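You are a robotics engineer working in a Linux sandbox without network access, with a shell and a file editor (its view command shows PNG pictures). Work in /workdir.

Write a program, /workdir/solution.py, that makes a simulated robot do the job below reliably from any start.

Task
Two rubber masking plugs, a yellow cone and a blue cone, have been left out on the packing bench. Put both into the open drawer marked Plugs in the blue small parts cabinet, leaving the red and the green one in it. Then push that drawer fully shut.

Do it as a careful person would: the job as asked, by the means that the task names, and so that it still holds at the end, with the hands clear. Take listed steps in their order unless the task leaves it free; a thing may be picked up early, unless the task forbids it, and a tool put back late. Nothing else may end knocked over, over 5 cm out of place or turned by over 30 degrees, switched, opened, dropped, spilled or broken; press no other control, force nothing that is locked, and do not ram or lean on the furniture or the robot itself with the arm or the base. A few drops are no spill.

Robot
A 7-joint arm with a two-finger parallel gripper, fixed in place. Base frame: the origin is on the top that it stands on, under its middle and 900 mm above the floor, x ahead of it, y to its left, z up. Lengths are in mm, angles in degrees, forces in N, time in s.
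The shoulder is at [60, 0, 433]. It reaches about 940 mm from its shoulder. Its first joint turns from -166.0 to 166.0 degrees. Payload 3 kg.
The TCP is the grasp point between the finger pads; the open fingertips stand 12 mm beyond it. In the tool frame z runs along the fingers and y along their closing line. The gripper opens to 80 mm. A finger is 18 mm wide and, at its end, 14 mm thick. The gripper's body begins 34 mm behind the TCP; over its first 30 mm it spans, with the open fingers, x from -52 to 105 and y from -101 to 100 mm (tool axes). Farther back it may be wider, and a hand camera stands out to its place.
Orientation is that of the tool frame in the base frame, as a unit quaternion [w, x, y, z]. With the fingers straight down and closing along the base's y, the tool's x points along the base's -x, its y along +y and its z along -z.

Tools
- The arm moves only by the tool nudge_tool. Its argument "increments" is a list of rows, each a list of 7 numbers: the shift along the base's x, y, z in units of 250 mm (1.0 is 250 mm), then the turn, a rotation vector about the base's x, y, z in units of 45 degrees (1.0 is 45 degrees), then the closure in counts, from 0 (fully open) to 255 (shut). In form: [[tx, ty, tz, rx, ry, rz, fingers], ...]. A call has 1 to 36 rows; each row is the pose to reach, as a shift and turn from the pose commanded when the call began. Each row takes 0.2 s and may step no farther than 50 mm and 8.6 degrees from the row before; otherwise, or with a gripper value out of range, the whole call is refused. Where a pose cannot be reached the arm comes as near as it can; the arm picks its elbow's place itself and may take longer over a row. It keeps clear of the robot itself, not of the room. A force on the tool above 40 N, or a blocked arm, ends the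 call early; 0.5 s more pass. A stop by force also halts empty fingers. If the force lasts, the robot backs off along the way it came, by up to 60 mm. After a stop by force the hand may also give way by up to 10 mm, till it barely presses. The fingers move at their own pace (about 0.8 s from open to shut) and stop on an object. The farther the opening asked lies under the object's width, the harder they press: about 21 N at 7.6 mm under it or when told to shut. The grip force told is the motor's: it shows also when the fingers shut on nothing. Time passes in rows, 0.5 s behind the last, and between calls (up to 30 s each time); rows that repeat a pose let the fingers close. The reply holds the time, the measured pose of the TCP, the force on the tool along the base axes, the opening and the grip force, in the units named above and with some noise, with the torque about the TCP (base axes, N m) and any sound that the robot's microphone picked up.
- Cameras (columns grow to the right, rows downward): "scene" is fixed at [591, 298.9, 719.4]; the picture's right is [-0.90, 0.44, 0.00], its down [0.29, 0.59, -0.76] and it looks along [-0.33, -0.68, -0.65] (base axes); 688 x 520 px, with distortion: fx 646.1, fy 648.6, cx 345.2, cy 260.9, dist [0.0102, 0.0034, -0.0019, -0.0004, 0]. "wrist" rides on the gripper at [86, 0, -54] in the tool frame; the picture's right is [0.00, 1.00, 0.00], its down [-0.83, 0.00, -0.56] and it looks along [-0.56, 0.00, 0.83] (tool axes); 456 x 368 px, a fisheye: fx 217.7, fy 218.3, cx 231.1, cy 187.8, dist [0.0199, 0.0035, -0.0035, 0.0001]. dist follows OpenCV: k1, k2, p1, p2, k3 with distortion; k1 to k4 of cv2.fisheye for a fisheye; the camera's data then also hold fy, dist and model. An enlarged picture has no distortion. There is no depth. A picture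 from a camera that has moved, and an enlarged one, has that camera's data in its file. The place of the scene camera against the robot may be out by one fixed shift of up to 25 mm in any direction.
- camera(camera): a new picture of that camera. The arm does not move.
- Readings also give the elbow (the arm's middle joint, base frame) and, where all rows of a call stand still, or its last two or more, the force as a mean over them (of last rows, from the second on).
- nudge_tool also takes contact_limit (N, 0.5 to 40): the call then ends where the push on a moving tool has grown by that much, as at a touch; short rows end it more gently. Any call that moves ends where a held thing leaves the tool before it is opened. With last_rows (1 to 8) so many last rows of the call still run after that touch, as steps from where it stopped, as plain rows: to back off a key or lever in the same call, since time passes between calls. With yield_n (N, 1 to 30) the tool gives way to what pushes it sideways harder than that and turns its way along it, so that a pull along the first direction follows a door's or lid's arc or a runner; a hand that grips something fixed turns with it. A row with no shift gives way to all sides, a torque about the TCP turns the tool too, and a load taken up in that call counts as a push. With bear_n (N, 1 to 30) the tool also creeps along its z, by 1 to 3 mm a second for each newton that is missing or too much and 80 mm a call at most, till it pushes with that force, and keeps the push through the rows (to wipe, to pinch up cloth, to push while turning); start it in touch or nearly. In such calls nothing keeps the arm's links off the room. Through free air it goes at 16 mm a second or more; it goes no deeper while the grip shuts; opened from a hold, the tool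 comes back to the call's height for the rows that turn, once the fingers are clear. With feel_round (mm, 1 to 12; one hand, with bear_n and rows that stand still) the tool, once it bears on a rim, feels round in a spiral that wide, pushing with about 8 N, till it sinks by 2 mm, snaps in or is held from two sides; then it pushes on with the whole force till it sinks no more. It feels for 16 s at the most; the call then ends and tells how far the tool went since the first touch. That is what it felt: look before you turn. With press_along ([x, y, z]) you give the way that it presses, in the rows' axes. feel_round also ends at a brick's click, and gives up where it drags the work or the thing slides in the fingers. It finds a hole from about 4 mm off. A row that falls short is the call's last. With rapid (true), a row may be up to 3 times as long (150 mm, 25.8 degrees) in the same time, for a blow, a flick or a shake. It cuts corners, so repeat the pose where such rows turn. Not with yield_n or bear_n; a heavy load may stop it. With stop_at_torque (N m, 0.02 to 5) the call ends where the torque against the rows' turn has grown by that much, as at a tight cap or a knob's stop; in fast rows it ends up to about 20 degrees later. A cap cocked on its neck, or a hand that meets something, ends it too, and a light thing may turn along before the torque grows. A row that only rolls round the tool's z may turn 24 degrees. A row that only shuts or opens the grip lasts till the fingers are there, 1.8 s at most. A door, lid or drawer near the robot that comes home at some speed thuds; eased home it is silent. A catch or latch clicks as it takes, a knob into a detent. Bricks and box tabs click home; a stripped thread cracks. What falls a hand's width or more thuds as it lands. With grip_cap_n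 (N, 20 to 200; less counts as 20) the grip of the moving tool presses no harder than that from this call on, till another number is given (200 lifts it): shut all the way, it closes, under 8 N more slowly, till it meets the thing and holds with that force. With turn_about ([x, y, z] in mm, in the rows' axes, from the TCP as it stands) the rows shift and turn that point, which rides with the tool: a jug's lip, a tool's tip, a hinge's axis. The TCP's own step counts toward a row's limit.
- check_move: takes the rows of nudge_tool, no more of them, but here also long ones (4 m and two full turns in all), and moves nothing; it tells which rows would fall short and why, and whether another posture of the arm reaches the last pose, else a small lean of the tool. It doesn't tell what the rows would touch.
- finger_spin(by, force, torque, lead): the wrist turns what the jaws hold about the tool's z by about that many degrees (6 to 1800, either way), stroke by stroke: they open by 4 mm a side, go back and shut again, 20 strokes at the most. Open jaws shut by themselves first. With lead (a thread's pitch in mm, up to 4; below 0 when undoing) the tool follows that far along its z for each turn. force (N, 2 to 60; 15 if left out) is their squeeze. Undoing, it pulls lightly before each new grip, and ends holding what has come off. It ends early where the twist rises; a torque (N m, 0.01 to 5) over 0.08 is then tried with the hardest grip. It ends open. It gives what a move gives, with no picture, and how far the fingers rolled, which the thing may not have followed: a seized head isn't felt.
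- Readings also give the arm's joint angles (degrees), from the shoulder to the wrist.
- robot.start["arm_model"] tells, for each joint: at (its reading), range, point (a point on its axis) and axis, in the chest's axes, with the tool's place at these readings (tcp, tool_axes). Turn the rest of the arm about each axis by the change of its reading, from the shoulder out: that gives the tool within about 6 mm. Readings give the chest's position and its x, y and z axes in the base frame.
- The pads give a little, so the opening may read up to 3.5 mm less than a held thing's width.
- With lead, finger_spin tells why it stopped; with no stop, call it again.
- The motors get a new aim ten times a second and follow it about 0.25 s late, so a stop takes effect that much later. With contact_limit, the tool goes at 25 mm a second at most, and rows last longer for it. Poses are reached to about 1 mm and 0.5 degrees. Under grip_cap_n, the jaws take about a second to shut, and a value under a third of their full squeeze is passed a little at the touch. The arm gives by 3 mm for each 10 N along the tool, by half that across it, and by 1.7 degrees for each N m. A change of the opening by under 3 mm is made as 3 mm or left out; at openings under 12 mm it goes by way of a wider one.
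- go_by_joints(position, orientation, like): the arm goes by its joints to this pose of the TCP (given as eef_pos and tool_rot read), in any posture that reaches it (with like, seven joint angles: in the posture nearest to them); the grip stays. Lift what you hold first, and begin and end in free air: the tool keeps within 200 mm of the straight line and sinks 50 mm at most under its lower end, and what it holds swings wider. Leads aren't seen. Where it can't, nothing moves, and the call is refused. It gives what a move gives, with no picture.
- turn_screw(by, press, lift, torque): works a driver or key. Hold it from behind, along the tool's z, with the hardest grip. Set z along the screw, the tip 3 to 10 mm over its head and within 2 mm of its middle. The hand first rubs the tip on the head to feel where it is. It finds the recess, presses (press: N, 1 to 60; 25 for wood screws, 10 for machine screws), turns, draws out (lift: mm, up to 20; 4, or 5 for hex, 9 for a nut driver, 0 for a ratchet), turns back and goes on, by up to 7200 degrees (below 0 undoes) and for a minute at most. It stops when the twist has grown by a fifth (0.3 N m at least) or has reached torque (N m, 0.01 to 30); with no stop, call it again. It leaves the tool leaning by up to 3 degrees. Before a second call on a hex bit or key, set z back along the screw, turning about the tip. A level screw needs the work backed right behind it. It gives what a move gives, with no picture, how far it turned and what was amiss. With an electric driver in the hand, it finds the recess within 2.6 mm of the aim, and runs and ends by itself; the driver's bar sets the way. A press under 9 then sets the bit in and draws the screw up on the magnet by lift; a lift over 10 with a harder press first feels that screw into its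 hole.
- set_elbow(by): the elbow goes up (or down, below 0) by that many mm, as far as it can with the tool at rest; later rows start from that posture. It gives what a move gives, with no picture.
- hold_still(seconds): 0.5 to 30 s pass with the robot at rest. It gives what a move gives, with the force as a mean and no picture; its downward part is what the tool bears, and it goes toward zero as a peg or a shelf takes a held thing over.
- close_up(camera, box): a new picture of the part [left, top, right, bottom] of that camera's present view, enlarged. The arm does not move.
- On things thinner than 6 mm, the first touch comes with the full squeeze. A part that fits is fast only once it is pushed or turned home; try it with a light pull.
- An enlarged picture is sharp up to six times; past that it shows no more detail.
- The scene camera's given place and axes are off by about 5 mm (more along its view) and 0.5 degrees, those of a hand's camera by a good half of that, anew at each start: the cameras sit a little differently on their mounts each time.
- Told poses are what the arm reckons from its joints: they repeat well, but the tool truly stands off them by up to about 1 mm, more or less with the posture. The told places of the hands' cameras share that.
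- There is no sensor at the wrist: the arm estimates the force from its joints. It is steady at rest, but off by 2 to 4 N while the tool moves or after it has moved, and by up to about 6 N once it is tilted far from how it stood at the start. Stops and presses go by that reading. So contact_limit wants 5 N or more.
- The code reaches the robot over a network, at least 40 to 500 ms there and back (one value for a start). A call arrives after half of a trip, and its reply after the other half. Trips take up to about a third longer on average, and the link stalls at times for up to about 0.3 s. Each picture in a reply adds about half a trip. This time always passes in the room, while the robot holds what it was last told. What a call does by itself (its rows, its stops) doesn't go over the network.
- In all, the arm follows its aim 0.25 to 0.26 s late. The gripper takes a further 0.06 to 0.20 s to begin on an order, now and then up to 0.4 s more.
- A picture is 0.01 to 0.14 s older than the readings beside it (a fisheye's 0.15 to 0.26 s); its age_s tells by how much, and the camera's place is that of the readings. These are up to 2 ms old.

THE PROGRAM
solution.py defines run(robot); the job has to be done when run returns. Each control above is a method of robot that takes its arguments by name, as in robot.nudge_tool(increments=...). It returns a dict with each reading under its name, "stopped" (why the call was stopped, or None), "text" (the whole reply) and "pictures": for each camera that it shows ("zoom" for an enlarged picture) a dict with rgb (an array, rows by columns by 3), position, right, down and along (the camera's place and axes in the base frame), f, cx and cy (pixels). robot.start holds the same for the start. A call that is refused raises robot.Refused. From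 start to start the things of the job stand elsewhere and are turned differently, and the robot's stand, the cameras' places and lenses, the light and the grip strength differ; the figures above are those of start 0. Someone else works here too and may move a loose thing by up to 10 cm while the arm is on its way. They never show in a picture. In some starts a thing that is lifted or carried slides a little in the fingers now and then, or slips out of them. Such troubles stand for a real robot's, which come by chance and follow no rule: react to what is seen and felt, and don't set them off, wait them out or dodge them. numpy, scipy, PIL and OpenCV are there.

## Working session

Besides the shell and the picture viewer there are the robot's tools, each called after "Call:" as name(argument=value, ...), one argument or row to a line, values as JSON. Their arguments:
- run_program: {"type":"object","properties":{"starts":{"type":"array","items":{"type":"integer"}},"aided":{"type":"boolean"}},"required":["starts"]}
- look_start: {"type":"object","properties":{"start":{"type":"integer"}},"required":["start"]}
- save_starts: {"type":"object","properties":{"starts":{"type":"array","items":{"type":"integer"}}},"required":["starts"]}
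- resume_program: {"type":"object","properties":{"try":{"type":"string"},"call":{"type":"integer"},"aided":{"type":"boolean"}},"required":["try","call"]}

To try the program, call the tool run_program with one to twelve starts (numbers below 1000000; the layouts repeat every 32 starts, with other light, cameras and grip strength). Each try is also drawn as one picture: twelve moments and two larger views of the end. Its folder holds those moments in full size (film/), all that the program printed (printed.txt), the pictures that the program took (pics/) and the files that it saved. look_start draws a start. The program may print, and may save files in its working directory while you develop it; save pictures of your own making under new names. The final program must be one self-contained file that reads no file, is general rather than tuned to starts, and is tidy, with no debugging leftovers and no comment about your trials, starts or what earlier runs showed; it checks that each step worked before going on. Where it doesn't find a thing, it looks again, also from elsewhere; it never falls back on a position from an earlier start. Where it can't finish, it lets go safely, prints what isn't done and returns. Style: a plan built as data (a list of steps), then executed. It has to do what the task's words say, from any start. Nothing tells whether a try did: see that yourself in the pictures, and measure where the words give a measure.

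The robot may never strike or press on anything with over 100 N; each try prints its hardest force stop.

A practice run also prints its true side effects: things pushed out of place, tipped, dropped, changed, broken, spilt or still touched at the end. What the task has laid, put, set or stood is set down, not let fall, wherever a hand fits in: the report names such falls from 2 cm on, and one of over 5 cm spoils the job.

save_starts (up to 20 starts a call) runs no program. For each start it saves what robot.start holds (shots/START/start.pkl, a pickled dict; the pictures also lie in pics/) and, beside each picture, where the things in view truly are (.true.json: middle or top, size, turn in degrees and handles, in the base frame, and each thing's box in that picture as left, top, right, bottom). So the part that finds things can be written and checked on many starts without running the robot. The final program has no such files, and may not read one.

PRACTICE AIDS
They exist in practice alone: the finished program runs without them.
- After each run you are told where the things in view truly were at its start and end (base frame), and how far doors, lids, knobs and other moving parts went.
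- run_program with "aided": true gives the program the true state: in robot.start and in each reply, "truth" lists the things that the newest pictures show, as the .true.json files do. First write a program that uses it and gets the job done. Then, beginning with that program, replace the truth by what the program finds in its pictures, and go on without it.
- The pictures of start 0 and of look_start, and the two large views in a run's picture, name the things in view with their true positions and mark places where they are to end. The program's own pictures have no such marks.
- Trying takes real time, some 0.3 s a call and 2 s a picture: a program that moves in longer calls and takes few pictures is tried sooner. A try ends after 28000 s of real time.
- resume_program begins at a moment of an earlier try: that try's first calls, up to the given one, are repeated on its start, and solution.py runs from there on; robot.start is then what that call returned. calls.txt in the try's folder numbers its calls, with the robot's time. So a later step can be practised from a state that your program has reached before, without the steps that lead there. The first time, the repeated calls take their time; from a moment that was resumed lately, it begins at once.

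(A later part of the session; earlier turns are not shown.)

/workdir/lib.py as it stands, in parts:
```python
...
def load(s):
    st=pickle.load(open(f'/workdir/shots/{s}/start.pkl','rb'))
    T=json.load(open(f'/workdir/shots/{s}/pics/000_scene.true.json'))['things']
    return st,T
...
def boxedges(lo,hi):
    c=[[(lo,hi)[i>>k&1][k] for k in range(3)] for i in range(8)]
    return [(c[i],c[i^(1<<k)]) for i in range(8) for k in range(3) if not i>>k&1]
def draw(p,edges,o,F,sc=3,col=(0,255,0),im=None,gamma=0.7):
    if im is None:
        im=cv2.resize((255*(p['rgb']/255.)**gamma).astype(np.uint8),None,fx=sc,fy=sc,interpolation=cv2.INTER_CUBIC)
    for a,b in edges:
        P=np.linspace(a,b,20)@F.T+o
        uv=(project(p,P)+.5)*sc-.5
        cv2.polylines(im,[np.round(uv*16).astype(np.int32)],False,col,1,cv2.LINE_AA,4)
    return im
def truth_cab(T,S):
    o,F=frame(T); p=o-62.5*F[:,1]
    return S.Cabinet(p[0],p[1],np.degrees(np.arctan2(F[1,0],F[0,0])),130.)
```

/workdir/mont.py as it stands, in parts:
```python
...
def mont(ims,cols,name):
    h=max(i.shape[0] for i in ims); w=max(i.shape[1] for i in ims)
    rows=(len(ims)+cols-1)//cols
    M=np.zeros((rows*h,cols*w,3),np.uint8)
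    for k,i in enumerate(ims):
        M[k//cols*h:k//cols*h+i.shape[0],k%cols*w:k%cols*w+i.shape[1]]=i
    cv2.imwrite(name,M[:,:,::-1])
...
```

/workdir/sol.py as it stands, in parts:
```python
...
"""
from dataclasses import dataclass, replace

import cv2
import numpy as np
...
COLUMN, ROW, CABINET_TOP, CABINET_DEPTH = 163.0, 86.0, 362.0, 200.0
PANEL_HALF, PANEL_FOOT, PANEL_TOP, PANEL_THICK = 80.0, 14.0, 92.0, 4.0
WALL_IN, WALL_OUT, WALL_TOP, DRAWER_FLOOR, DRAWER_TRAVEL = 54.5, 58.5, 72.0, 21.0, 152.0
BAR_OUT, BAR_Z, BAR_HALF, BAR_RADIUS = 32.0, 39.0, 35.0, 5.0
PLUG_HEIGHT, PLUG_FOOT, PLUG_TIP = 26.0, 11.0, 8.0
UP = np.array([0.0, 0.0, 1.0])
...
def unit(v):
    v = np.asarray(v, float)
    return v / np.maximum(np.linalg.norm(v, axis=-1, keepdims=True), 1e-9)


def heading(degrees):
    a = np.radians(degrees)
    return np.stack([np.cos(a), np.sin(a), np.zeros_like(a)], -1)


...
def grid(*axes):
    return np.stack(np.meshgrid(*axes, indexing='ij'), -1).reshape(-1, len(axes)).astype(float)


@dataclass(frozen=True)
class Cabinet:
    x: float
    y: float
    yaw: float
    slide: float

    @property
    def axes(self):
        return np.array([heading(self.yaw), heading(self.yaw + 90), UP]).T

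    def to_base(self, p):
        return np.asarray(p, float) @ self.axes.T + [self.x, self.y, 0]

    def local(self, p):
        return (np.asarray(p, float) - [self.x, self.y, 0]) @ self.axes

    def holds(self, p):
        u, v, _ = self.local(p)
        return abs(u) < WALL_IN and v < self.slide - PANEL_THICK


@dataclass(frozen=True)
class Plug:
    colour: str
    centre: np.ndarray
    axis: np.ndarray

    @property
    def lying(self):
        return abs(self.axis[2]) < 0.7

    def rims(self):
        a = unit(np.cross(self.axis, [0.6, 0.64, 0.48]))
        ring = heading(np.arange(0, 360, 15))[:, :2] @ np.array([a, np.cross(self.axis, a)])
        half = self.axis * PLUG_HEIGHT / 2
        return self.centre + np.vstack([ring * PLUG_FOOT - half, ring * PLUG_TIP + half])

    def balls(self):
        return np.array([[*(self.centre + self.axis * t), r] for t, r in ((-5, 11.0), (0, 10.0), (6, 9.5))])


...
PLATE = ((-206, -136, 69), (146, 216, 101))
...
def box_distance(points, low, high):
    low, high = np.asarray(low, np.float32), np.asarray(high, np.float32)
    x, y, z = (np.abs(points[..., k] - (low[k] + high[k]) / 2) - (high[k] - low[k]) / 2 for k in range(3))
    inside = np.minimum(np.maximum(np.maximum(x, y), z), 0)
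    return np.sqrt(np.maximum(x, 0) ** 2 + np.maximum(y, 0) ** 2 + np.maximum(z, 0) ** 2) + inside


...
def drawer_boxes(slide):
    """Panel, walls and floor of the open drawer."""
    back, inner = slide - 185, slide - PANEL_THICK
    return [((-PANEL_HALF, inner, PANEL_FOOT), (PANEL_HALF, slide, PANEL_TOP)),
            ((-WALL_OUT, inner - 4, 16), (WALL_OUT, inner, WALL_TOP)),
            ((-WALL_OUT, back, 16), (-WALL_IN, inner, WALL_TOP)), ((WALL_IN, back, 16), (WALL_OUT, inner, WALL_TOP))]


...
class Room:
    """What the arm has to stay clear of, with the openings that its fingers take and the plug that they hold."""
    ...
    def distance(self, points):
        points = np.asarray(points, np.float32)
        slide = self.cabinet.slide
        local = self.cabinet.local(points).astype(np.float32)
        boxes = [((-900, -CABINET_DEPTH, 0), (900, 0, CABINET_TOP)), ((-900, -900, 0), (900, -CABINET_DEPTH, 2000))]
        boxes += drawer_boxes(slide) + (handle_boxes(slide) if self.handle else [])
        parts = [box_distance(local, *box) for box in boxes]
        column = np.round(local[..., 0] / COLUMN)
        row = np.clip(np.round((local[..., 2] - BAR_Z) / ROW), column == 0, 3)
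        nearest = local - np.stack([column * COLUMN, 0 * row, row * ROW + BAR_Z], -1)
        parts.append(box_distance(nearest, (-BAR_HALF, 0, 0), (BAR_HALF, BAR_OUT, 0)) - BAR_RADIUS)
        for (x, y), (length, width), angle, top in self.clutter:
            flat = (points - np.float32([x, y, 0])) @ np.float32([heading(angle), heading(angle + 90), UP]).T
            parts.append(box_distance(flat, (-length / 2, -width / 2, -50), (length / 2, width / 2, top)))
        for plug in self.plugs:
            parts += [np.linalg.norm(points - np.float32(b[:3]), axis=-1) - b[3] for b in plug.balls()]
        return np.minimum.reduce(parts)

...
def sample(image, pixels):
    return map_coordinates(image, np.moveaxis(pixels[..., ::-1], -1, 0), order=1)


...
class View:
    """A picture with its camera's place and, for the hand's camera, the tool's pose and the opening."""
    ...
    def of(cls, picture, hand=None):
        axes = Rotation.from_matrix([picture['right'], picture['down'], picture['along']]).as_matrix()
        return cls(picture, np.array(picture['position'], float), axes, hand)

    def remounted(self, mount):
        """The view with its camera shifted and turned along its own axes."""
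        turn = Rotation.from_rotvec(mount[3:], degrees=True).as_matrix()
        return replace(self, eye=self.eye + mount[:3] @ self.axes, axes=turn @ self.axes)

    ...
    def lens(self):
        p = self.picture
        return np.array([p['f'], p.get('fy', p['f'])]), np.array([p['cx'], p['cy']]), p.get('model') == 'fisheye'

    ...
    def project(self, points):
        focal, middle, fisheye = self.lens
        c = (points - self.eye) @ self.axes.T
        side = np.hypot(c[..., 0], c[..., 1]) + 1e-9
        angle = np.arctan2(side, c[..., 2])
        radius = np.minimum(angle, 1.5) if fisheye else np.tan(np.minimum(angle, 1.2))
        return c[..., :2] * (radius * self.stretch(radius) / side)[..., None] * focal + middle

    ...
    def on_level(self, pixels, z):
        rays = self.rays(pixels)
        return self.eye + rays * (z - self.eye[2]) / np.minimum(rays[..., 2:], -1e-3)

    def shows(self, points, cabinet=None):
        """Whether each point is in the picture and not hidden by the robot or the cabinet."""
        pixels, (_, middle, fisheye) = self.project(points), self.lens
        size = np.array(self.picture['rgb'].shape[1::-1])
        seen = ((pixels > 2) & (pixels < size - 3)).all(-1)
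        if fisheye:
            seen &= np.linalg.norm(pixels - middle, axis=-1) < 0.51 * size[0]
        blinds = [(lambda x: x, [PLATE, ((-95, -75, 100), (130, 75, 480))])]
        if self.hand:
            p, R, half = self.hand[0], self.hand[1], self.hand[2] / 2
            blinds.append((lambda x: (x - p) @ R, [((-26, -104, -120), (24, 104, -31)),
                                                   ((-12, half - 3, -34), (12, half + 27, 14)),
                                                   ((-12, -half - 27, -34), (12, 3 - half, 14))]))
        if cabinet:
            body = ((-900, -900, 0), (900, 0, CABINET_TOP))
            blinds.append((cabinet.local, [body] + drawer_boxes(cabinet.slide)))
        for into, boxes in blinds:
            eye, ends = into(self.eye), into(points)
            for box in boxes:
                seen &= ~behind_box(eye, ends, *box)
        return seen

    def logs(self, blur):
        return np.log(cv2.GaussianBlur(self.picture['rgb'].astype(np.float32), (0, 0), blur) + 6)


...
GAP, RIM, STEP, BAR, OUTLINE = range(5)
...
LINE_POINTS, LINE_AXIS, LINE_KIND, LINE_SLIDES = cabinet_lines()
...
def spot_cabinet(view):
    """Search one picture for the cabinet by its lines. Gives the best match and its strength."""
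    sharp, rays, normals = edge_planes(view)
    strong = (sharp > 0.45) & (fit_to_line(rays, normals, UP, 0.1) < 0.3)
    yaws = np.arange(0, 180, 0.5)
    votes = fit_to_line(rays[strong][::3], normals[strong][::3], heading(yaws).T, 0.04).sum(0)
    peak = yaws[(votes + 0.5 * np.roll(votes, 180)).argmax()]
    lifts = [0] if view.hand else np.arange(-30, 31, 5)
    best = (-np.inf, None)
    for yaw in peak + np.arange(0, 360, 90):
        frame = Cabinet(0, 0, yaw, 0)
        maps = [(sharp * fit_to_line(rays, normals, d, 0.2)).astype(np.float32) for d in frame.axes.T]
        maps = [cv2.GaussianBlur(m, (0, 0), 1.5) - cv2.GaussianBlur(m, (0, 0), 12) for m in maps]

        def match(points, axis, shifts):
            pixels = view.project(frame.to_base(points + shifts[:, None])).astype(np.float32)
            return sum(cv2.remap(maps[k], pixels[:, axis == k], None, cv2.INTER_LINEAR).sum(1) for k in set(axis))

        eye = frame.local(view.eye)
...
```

View /workdir/v/a.png

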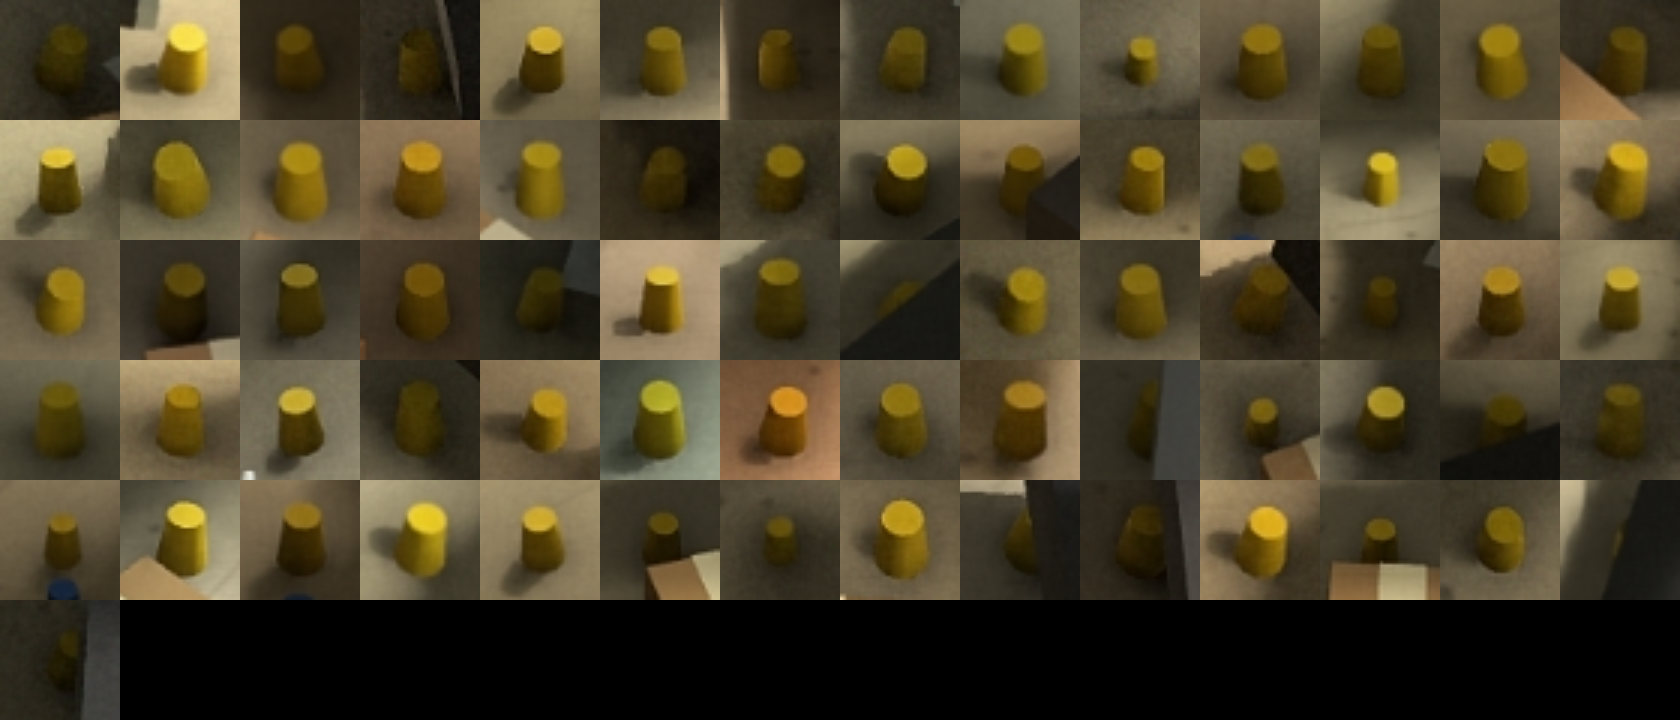

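```bash
cd /workdir && python - <<'E'
s=open('src/50_view.py').read()
s=s.replace('''    def shows(self, points, cabinet=None):
        """Whether each point is in the picture and not hidden by the robot or the cabinet."""''','''    def shows(self, points, room):
        """Whether each point is in the picture and not hidden by the robot, the cabinet or the clutter."""''')
s=s.replace('''        blinds = [(lambda x: x, [PLATE, ((-95, -75, 100), (130, 75, 480))])]
''','''        body = ((-900, -900, 0), (900, 0, CABINET_TOP))
        blinds = [(lambda x: x, [PLATE, ((-95, -75, 100), (130, 75, 480))]),
                  (room.cabinet.local, [body] + drawer_boxes(room.cabinet.slide))]
        blinds += [(block.local, [block.box]) for block in room.clutter]
''')
s=s.replace('''        if cabinet:
            body = ((-900, -900, 0), (900, 0, CABINET_TOP))
            blinds.append((cabinet.local, [body] + drawer_boxes(cabinet.slide)))
''','')
s=s.replace("(0, 0), blur) + 6)","(0, 0), blur) + 4)")
s+='''
    def tints(self, room):
        """Red and blue against green for each pixel, as logarithms, less those of the bench."""
        logs = self.logs(0.8)
        tints = logs[..., ::2] - logs[..., 1:2]
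        bench = room.cabinet.to_base(grid(np.arange(-400, 150, 10), np.arange(50, 340, 10), [0]))
        x, y = self.project(bench[self.shows(bench, room)]).astype(int).T
        tints -= np.median(tints[y, x] if len(x) > 30 else tints.reshape(-1, 2), 0)
        return tints[..., 0], tints[..., 1]
'''
open('src/50_view.py','w').write(s)

s=open('src/10_head.py').read()
a=s.index("@dataclass(frozen=True)\nclass Cabinet");b=s.index("@dataclass(frozen=True)\nclass Plug")
s=s[:a]+'''@dataclass(frozen=True)
class Frame:
    """A place on the bench and a turn about the vertical."""
    x: float
    y: float
    yaw: float

    @cached_property
    def axes(self):
        return np.array([heading(self.yaw), heading(self.yaw + 90), UP]).T

    def to_base(self, p):
        return np.asarray(p, float) @ self.axes.T + [self.x, self.y, 0]

    def local(self, p):
        return (np.asarray(p, float) - [self.x, self.y, 0]) @ self.axes


@dataclass(frozen=True)
class Cabinet(Frame):
    slide: float

    def holds(self, p):
        u, v, _ = self.local(p)
        return abs(u) < WALL_IN and self.slide - DRAWER_LENGTH < v < self.slide - PANEL_THICK


@dataclass(frozen=True)
class Block(Frame):
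    """The box round a thing that is not part of the job."""
    length: float
    width: float
    top: float

    @property
    def box(self):
        return (-self.length / 2, -self.width / 2, -50), (self.length / 2, self.width / 2, self.top)


'''+s[b:]
s=s.replace("from dataclasses import dataclass, replace\n","from dataclasses import dataclass, replace\nfrom functools import cached_property\n")
s=s.replace("WALL_IN, WALL_OUT, WALL_TOP, DRAWER_FLOOR, DRAWER_TRAVEL = 54.5, 58.5, 72.0, 21.0, 152.0","WALL_IN, WALL_OUT, WALL_TOP = 54.5, 58.5, 72.0\nDRAWER_FLOOR, DRAWER_LENGTH, DRAWER_TRAVEL = 21.0, 185.0, 152.0")
s=s.replace('''class Plug:
    colour: str
    centre''','''class Plug:
    """The middle of a plug and the direction from its foot to its tip."""
    centre''')
open('src/10_head.py','w').write(s)

s=open('src/20_arm.py').read()
s=s.replace("back, inner = slide - 185,","back, inner = slide - DRAWER_LENGTH,")
a=s.index("        for (x, y), (length, width), angle, top in self.clutter");b=s.index("        for plug in self.plugs")
s=s[:a]+"        parts += [box_distance(np.float32(block.local(points)), *block.box) for block in self.clutter]\n"+s[b:]
open('src/20_arm.py','w').write(s)

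s=open('src/60_cabinet.py').read()
s=s.replace("frame = Cabinet(0, 0, yaw, 0)","frame = Frame(0, 0, yaw)")
s+='''

def line_points(cabinet):
    return cabinet.to_base(LINE_POINTS + np.outer(LINE_SLIDES, [0, cabinet.slide, 0]))


def line_responses(view, cabinet, offsets):
    """How much the picture looks like each point's line at offsets across it; and the pixels and directions."""
    points, grey = line_points(cabinet), view.logs(0.7).mean(2)
    at = view.project(points)
    along = unit(view.project(points + cabinet.axes.T[LINE_AXIS]) - at)
    across = along[:, ::-1] * [1, -1]
    scale = (view.lens[0][0] / np.linalg.norm(points - view.eye, axis=1))[:, None]

    def profile(aside):
        pixels = at[:, None] + across[:, None] * (offsets + aside)[..., None]
        return sum(sample(grey, pixels + k * along[:, None]) for k in (-1.5, 0, 1.5)) / 3

    def step(aside):
        return np.abs(profile(aside + 1) - profile(aside - 1))

    middle, left, right = (profile(k * (2.5 * scale + 1.2)) for k in (0, -1, 1))
    kinds = [np.minimum(left, right) - middle, middle - np.maximum(left, right), step(0 * scale),
             np.sqrt(step(BAR_RADIUS * scale) * step(-BAR_RADIUS * scale)), 0 * middle]
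    return np.choose(LINE_KIND[:, None], kinds) * view.shows(points, Room(cabinet))[:, None], at, across


def fit_cabinet(views, cabinet, mount):
    """Fit the cabinet and the mount of the hand's camera to the lines in the views. Also gives the share matched."""
    x = np.r_[cabinet.x, cabinet.y, cabinet.yaw, cabinet.slide, mount]
    prior, doubt = np.r_[x[:4], np.zeros(6)], np.array([30, 30, 5, 30, 1.5, 1.5, 1.5, 0.15, 0.15, 0.15])
    for reach in (6, 4, 2.5, 2):
        offsets, marks = np.arange(-reach, reach + 0.1, 0.25), []
        for view in views:
            response, at, across = line_responses(view.remounted(x[4:]), Cabinet(*x[:4]), offsets)
            peak = response.argmax(1)
            good = (response.max(1) > 0.08) & (peak > 0) & (peak < len(offsets) - 1)
            marks.append((view, good, (at + across * offsets[peak, None])[good], across[good]))

        def misfit(x):
            points = line_points(Cabinet(*x[:4]))
            return np.concatenate([((view.remounted(x[4:]).project(points[good]) - seen) * across).sum(1)
                                   for view, good, seen, across in marks] + [(x - prior) / doubt * 0.4])

        fit = least_squares(misfit, x, loss='soft_l1', f_scale=0.4)
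        x = fit.x
    cabinet = Cabinet(*x[:4])
    expected = sum((view.shows(line_points(cabinet), Room(cabinet)) & (LINE_KIND != OUTLINE)).sum() for view in views)
    return cabinet, x[4:], (np.abs(fit.fun[:-10]) < 0.8).sum() / max(expected, 100)


def measure_slide(views, cabinet):
    """How far the drawer stands out, by the lines of its panel and handle."""
    front = LINE_SLIDES & (LINE_POINTS[:, 1] > -5)

    def match(slide):
        return sum(np.clip(line_responses(view, replace(cabinet, slide=slide), np.zeros(1))[0][front], 0, 0.4).sum()
                   for view in views)

    coarse = max(np.arange(0, DRAWER_TRAVEL + 1, 2), key=match)
    return max(coarse + np.arange(-2, 2.1, 0.5), key=match)
'''
open('src/60_cabinet.py','w').write(s)
E
cat > src/70_things.py <<'E'


# ---------------------------------------------------------------- finding plugs and clutter

COLOURS = {
    'yellow': lambda red, blue: (blue < -0.65) & (red > -0.3) & (red < -0.35 * blue),
    'blue': lambda red, blue: (blue - red > 0.6) & (blue > 0.25),
    'red': lambda red, blue: (red > 0.5) & (blue > -0.45 * red),
    'green': lambda red, blue: (red < -0.45) & (blue < 0.15),
}
BENCH_LOW, BENCH_HIGH = np.array([-560, 5]), np.array([200, 385])
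COMPASS = heading(np.arange(0, 360, 22.5))[:, :2]


@dataclass(frozen=True)
class Sighting:
    """A blob of a plug's colour: its pixels, and the plug's middle if it rests on the bench or in the drawer."""
    view: View
    pixels: np.ndarray
    place: np.ndarray
    floor: float

    def agrees(self, p):
        ray = unit(self.place - self.view.eye)
        return np.linalg.norm(np.cross(p - self.view.eye, ray)) < 11


def blobs(mask, least):
    count, labels, stats, _ = cv2.connectedComponentsWithStats(mask.astype(np.uint8))
    return [np.argwhere(labels == k)[:, ::-1] for k in range(1, count) if stats[k, cv2.CC_STAT_AREA] >= least]


def sight_plugs(view, room, mask):
    """The blobs of the mask that can be a plug by their place and size, the likeliest first."""
    found = []
    for pixels in blobs(mask, 12):
        for floor in (DRAWER_FLOOR, 0.0):
            place = view.on_level(pixels.mean(0), floor + PLUG_HEIGHT / 2)
            local = room.cabinet.local(place)[:2]
            on_bench = (BENCH_LOW < local).all() and (local < BENCH_HIGH).all() and not room.cabinet.holds(place)
            if not (room.cabinet.holds(place) if floor else on_bench):
                continue
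            rims = Plug(place, UP).rims()
            outline = cv2.convexHull(view.project(rims).astype(np.float32))
            size = len(pixels) / max(cv2.contourArea(outline), 1)
            if 0.2 < size < 1.8 and view.shows(np.vstack([rims, place]), room).mean() > 0.2:
                found.append((abs(np.log(size)), Sighting(view, pixels, place, floor)))
                break
    return [sighting for _, sighting in sorted(found, key=lambda f: f[0])]


def outline_misfit(points, view, pixels):
    """How far the outline of the points overshoots the pixels, in each direction of the picture."""
    return (view.project(points) @ COMPASS.T).max(0) - (pixels @ COMPASS.T).max(0) - 0.5


def outline_shown(points, view, room):
    """The directions in which nothing cuts the outline of the points."""
    outer = points[(view.project(points) @ COMPASS.T).argmax(0)]
    return view.shows(outer + 3 * unit(outer - points.mean(0)) * [1, 1, 0], room)


def fit_plug(sightings, room):
    """Fit a standing, an upturned and a lying cone to the sightings, and take the one that fits best."""
    first, fits = sightings[0], []
    slope = (PLUG_FOOT - PLUG_TIP) / PLUG_HEIGHT

    def standing(x):
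        return Plug(np.r_[x[:2], first.floor + PLUG_HEIGHT / 2], UP)

    def upturned(x):
        return replace(standing(x), axis=-UP)

    def lying(x):
        return Plug(np.r_[x[:2], first.floor + (PLUG_FOOT + PLUG_TIP) / 2], unit(heading(x[3]) - slope * UP))

    for shape, turn, doubt in [(standing, 0, 1), (upturned, 0, 2)] + [(lying, turn, 1.7) for turn in range(0, 360, 90)]:
        x = np.r_[first.place[:2], 0, turn]
        for _ in range(2):
            shown = [outline_shown(shape(x).rims(), s.view, room) for s in sightings]

            def misfit(x):
                rims = shape(x).rims()
                return np.concatenate([(outline_misfit(rims, s.view, s.pixels) - x[2])[use]
                                       for s, use in zip(sightings, shown)]
                                      + [[x[2] - 0.3, (x[3] - turn) / 500], (x[:2] - first.place[:2]) / 15])

            fit = least_squares(misfit, x, loss='cauchy', f_scale=0.8, x_scale=[1, 1, 0.5, 10], max_nfev=25)
            x = fit.x
        fits.append((doubt * (fit.cost / len(fit.fun) + 0.04), shape(x)))
    return min(fits, key=lambda f: f[0])[1]


def brown_mask(view, room):
    """Where the view shows card and packing paper, with tape and highlights filled in."""
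    red, blue = view.tints(room)
    plugs = np.uint8(COLOURS['yellow'](red, blue) | COLOURS['red'](red, blue))
    brown = (cv2.GaussianBlur(red - blue, (0, 0), 0.8) > 0.17) & (red > 0.04) & (cv2.dilate(plugs, np.ones((7, 7))) == 0)
    mask = np.zeros(brown.shape, np.uint8)
    for pixels in blobs(cv2.morphologyEx(np.uint8(brown), cv2.MORPH_OPEN, np.ones((3, 3))), 60):
        cv2.fillConvexPoly(mask, cv2.convexHull(pixels.astype(np.int32)), 1)
    return mask


def find_clutter(views, cabinet):
    """Carve the space over the bench by the brown patches in the views, and box what is left."""
    room, cell = Room(cabinet), 3.0
    masks = [brown_mask(view, room) for view in views]
    us, vs = np.arange(-480, 460, cell), np.arange(10, 420, cell)
    floor = cabinet.to_base(grid(us, vs, [0]))
    height, left = np.zeros(len(floor)), np.arange(len(floor))
    for z in np.arange(8, 130, 3):
        points, votes, carved = floor[left] + z * UP, 0, False
        for view, mask in zip(views, masks):
            shown, brown = view.shows(points, room), sample(mask, view.project(points)) > 0
            votes, carved = votes + (shown & brown), carved | (shown & ~brown)
        left = left[~carved & (votes > 0)]
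        height[left] = z
    height, blocks = height.reshape(len(us), len(vs)), []
    for cells in blobs(cv2.morphologyEx(np.uint8(height > 15), cv2.MORPH_OPEN, np.ones((5, 5))), 150):
        tops = np.sort(height[cells[:, 1], cells[:, 0]])[::-1]
        top = tops[(tops * np.arange(len(tops)) ** 1.5).argmax()]
        cells = cells[height[cells[:, 1], cells[:, 0]] >= top]
        corners = cabinet.to_base(np.c_[us[cells[:, 1]], vs[cells[:, 0]], 0 * cells[:, 0]])[:, :2]
        (x, y), (length, width), yaw = cv2.minAreaRect(np.float32(corners))
        blocks.append(Block(x, y, yaw, length + cell, width + cell, top))
    return tuple(blocks)
E
./build.sh; cat > t_perc.py <<'E'
from lib import *
from mont import mont
import sol as S,time,sys
np.set_printoptions(precision=1)
ims=[]
for s in (0,3):
    T=load(s)[1];cab=truth_cab(T,S)
    V=[S.View.of(x['pic'],(x['p'],x['R'],80)) for x in pickle.load(open(f'runs/009_start{s}/shots.pkl','rb'))]
    c,sc=S.spot_cabinet(V[0]);t0=time.time()
    c,m,sh=S.fit_cabinet(V,c,np.zeros(6))
    print(s,cab.local([c.x,c.y,0])[:2],'%.2f'%((c.yaw-cab.yaw+180)%360-180),'%.1f'%c.slide,m,'%.2f'%sh,'%.1fs'%(time.time()-t0))
    V=[v.remounted(m) for v in V];t0=time.time()
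    print([S.measure_slide([v],c) for v in V],'%.1fs'%(time.time()-t0));t0=time.time()
    cl=S.find_clutter(V,c);print('%.1fs'%(time.time()-t0))
    for b in cl: print(np.array([b.x,b.y,b.yaw,b.length,b.width,b.top]))
    print([(t['name'],t['centre'],t.get('yaw')) for t in T if t['name'] in('sample box','packing paper wad','shipping carton','masking cone')])
    room=S.Room(c,cl)
    for col,f in S.COLOURS.items():
        ss=[S.sight_plugs(v,room,f(*v.tints(room))) for v in V];t0=time.time()
        al=[x[0] for x in ss if x]
        if al:
            p=S.fit_plug(al,room);print(col,[len(x) for x in ss],p.centre,p.axis,'%.1fs'%(time.time()-t0),[(S.fit_plug([a],room).centre-p.centre) for a in al])
    for v in V:
        im=v.picture['rgb'].copy();k=S.brown_mask(v,room);cv2.drawContours(im,cv2.findContours(k,0,1)[0],-1,(255,0,255),1)
        for b in cl: im=draw(dict(v.picture,position=v.eye,right=v.axes[0],down=v.axes[1],along=v.axes[2]),boxedges((-b.length/2,-b.width/2,0),b.box[1]),np.array([b.x,b.y,0]),b.axes,1,(0,255,0),im)
        ims.append(im)
mont(ims,4,'v/a.png')
E
python t_perc.py
```

```text
0 [ 0.8 -0.1] 0.11 130.2 [-1.7  1.2 -4.8  0.1  0.1 -0.2] 0.69 0.3s
[np.float64(130.5), np.float64(130.0), np.float64(2.0), np.float64(130.0)] 1.6s
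1.2s
[221.6  19.1  78.8 114.8  91.8  44. ]
[535.3  31.6  40.7  57.7  91.8  35. ]
[828.3 -18.5   0.1 291.  204.   68. ]
[('masking cone', [159.0, -74.0, 13.0], -170.0), ('masking cone', [365.0, -154.0, 13.0], 130.0)]
yellow [1, 1, 1, 1] [159.  -74.8  13. ] [0. 0. 1.] 0.2s [array([0.4, 0. , 0. ]), array([1. , 1.4, 0. ]), array([-1.6, -1.6,  0. ]), array([-1.7,  1.1,  0. ])]
blue [1, 1, 1, 1] [ 364.8 -153.9   13. ] [0. 0. 1.] 0.2s [array([ 0.2, -0.7,  0. ]), array([1.4, 0.1, 0. ]), array([-1.2, -0.2,  0. ]), array([-0.1,  0.2,  0. ])]
red [1, 0, 1, 1] [ 516.3 -204.6   34. ] [0. 0. 1.] 0.1s [array([-0.3, -1.2,  0. ]), array([0. , 0.1, 0. ]), array([ 0.1, -0. ,  0. ])]
3 [2.3 0.7] 0.26 130.1 [-0.2 -1.6  1.2  0.1 -0.3  0. ] 0.68 0.3s
[np.float64(130.5), np.float64(129.5), np.float64(2.0), np.float64(130.0)] 1.7s
1.5s
[-20.9 281.3  80.8  89.8 119.9  44. ]
[-32.  438.6  45.3 100.6  60.3  32. ]
[ 10.9 729.1   0.3 198.  291.   80. ]
[('masking cone', [155.0, 106.0, 13.0], -20.0), ('masking cone', [76.0, 293.0, 13.0], 0.0), ('packing paper wad', [-35.0, 432.0, 21.0], None), ('shipping carton', [10.0, 710.0, 50.0], -90.0), ('masking cone', [204.0, 416.0, 34.0], -90.0), ('sample box', [-20.0, 279.0, 22.0], -100.0)]
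yellow [0, 0, 1, 0] [153.7 107.2  13. ] [0. 0. 1.] 0.1s [array([0., 0., 0.])]
blue [1, 1, 1, 1] [ 75.8 293.1  13. ] [0. 0. 1.] 0.2s [array([1.1, 0.4, 0. ]), array([0.4, 2.7, 0. ]), array([-2.7, -0.9,  0. ]), array([-0.2, -0.7,  0. ])]
red [1, 1, 1, 0] [203.9 417.7  34. ] [0. 0. 1.] 0.2s [array([0.4, 0.7, 0. ]), array([0.5, 0.1, 0. ]), array([-0.3, -0.3,  0. ])]
```

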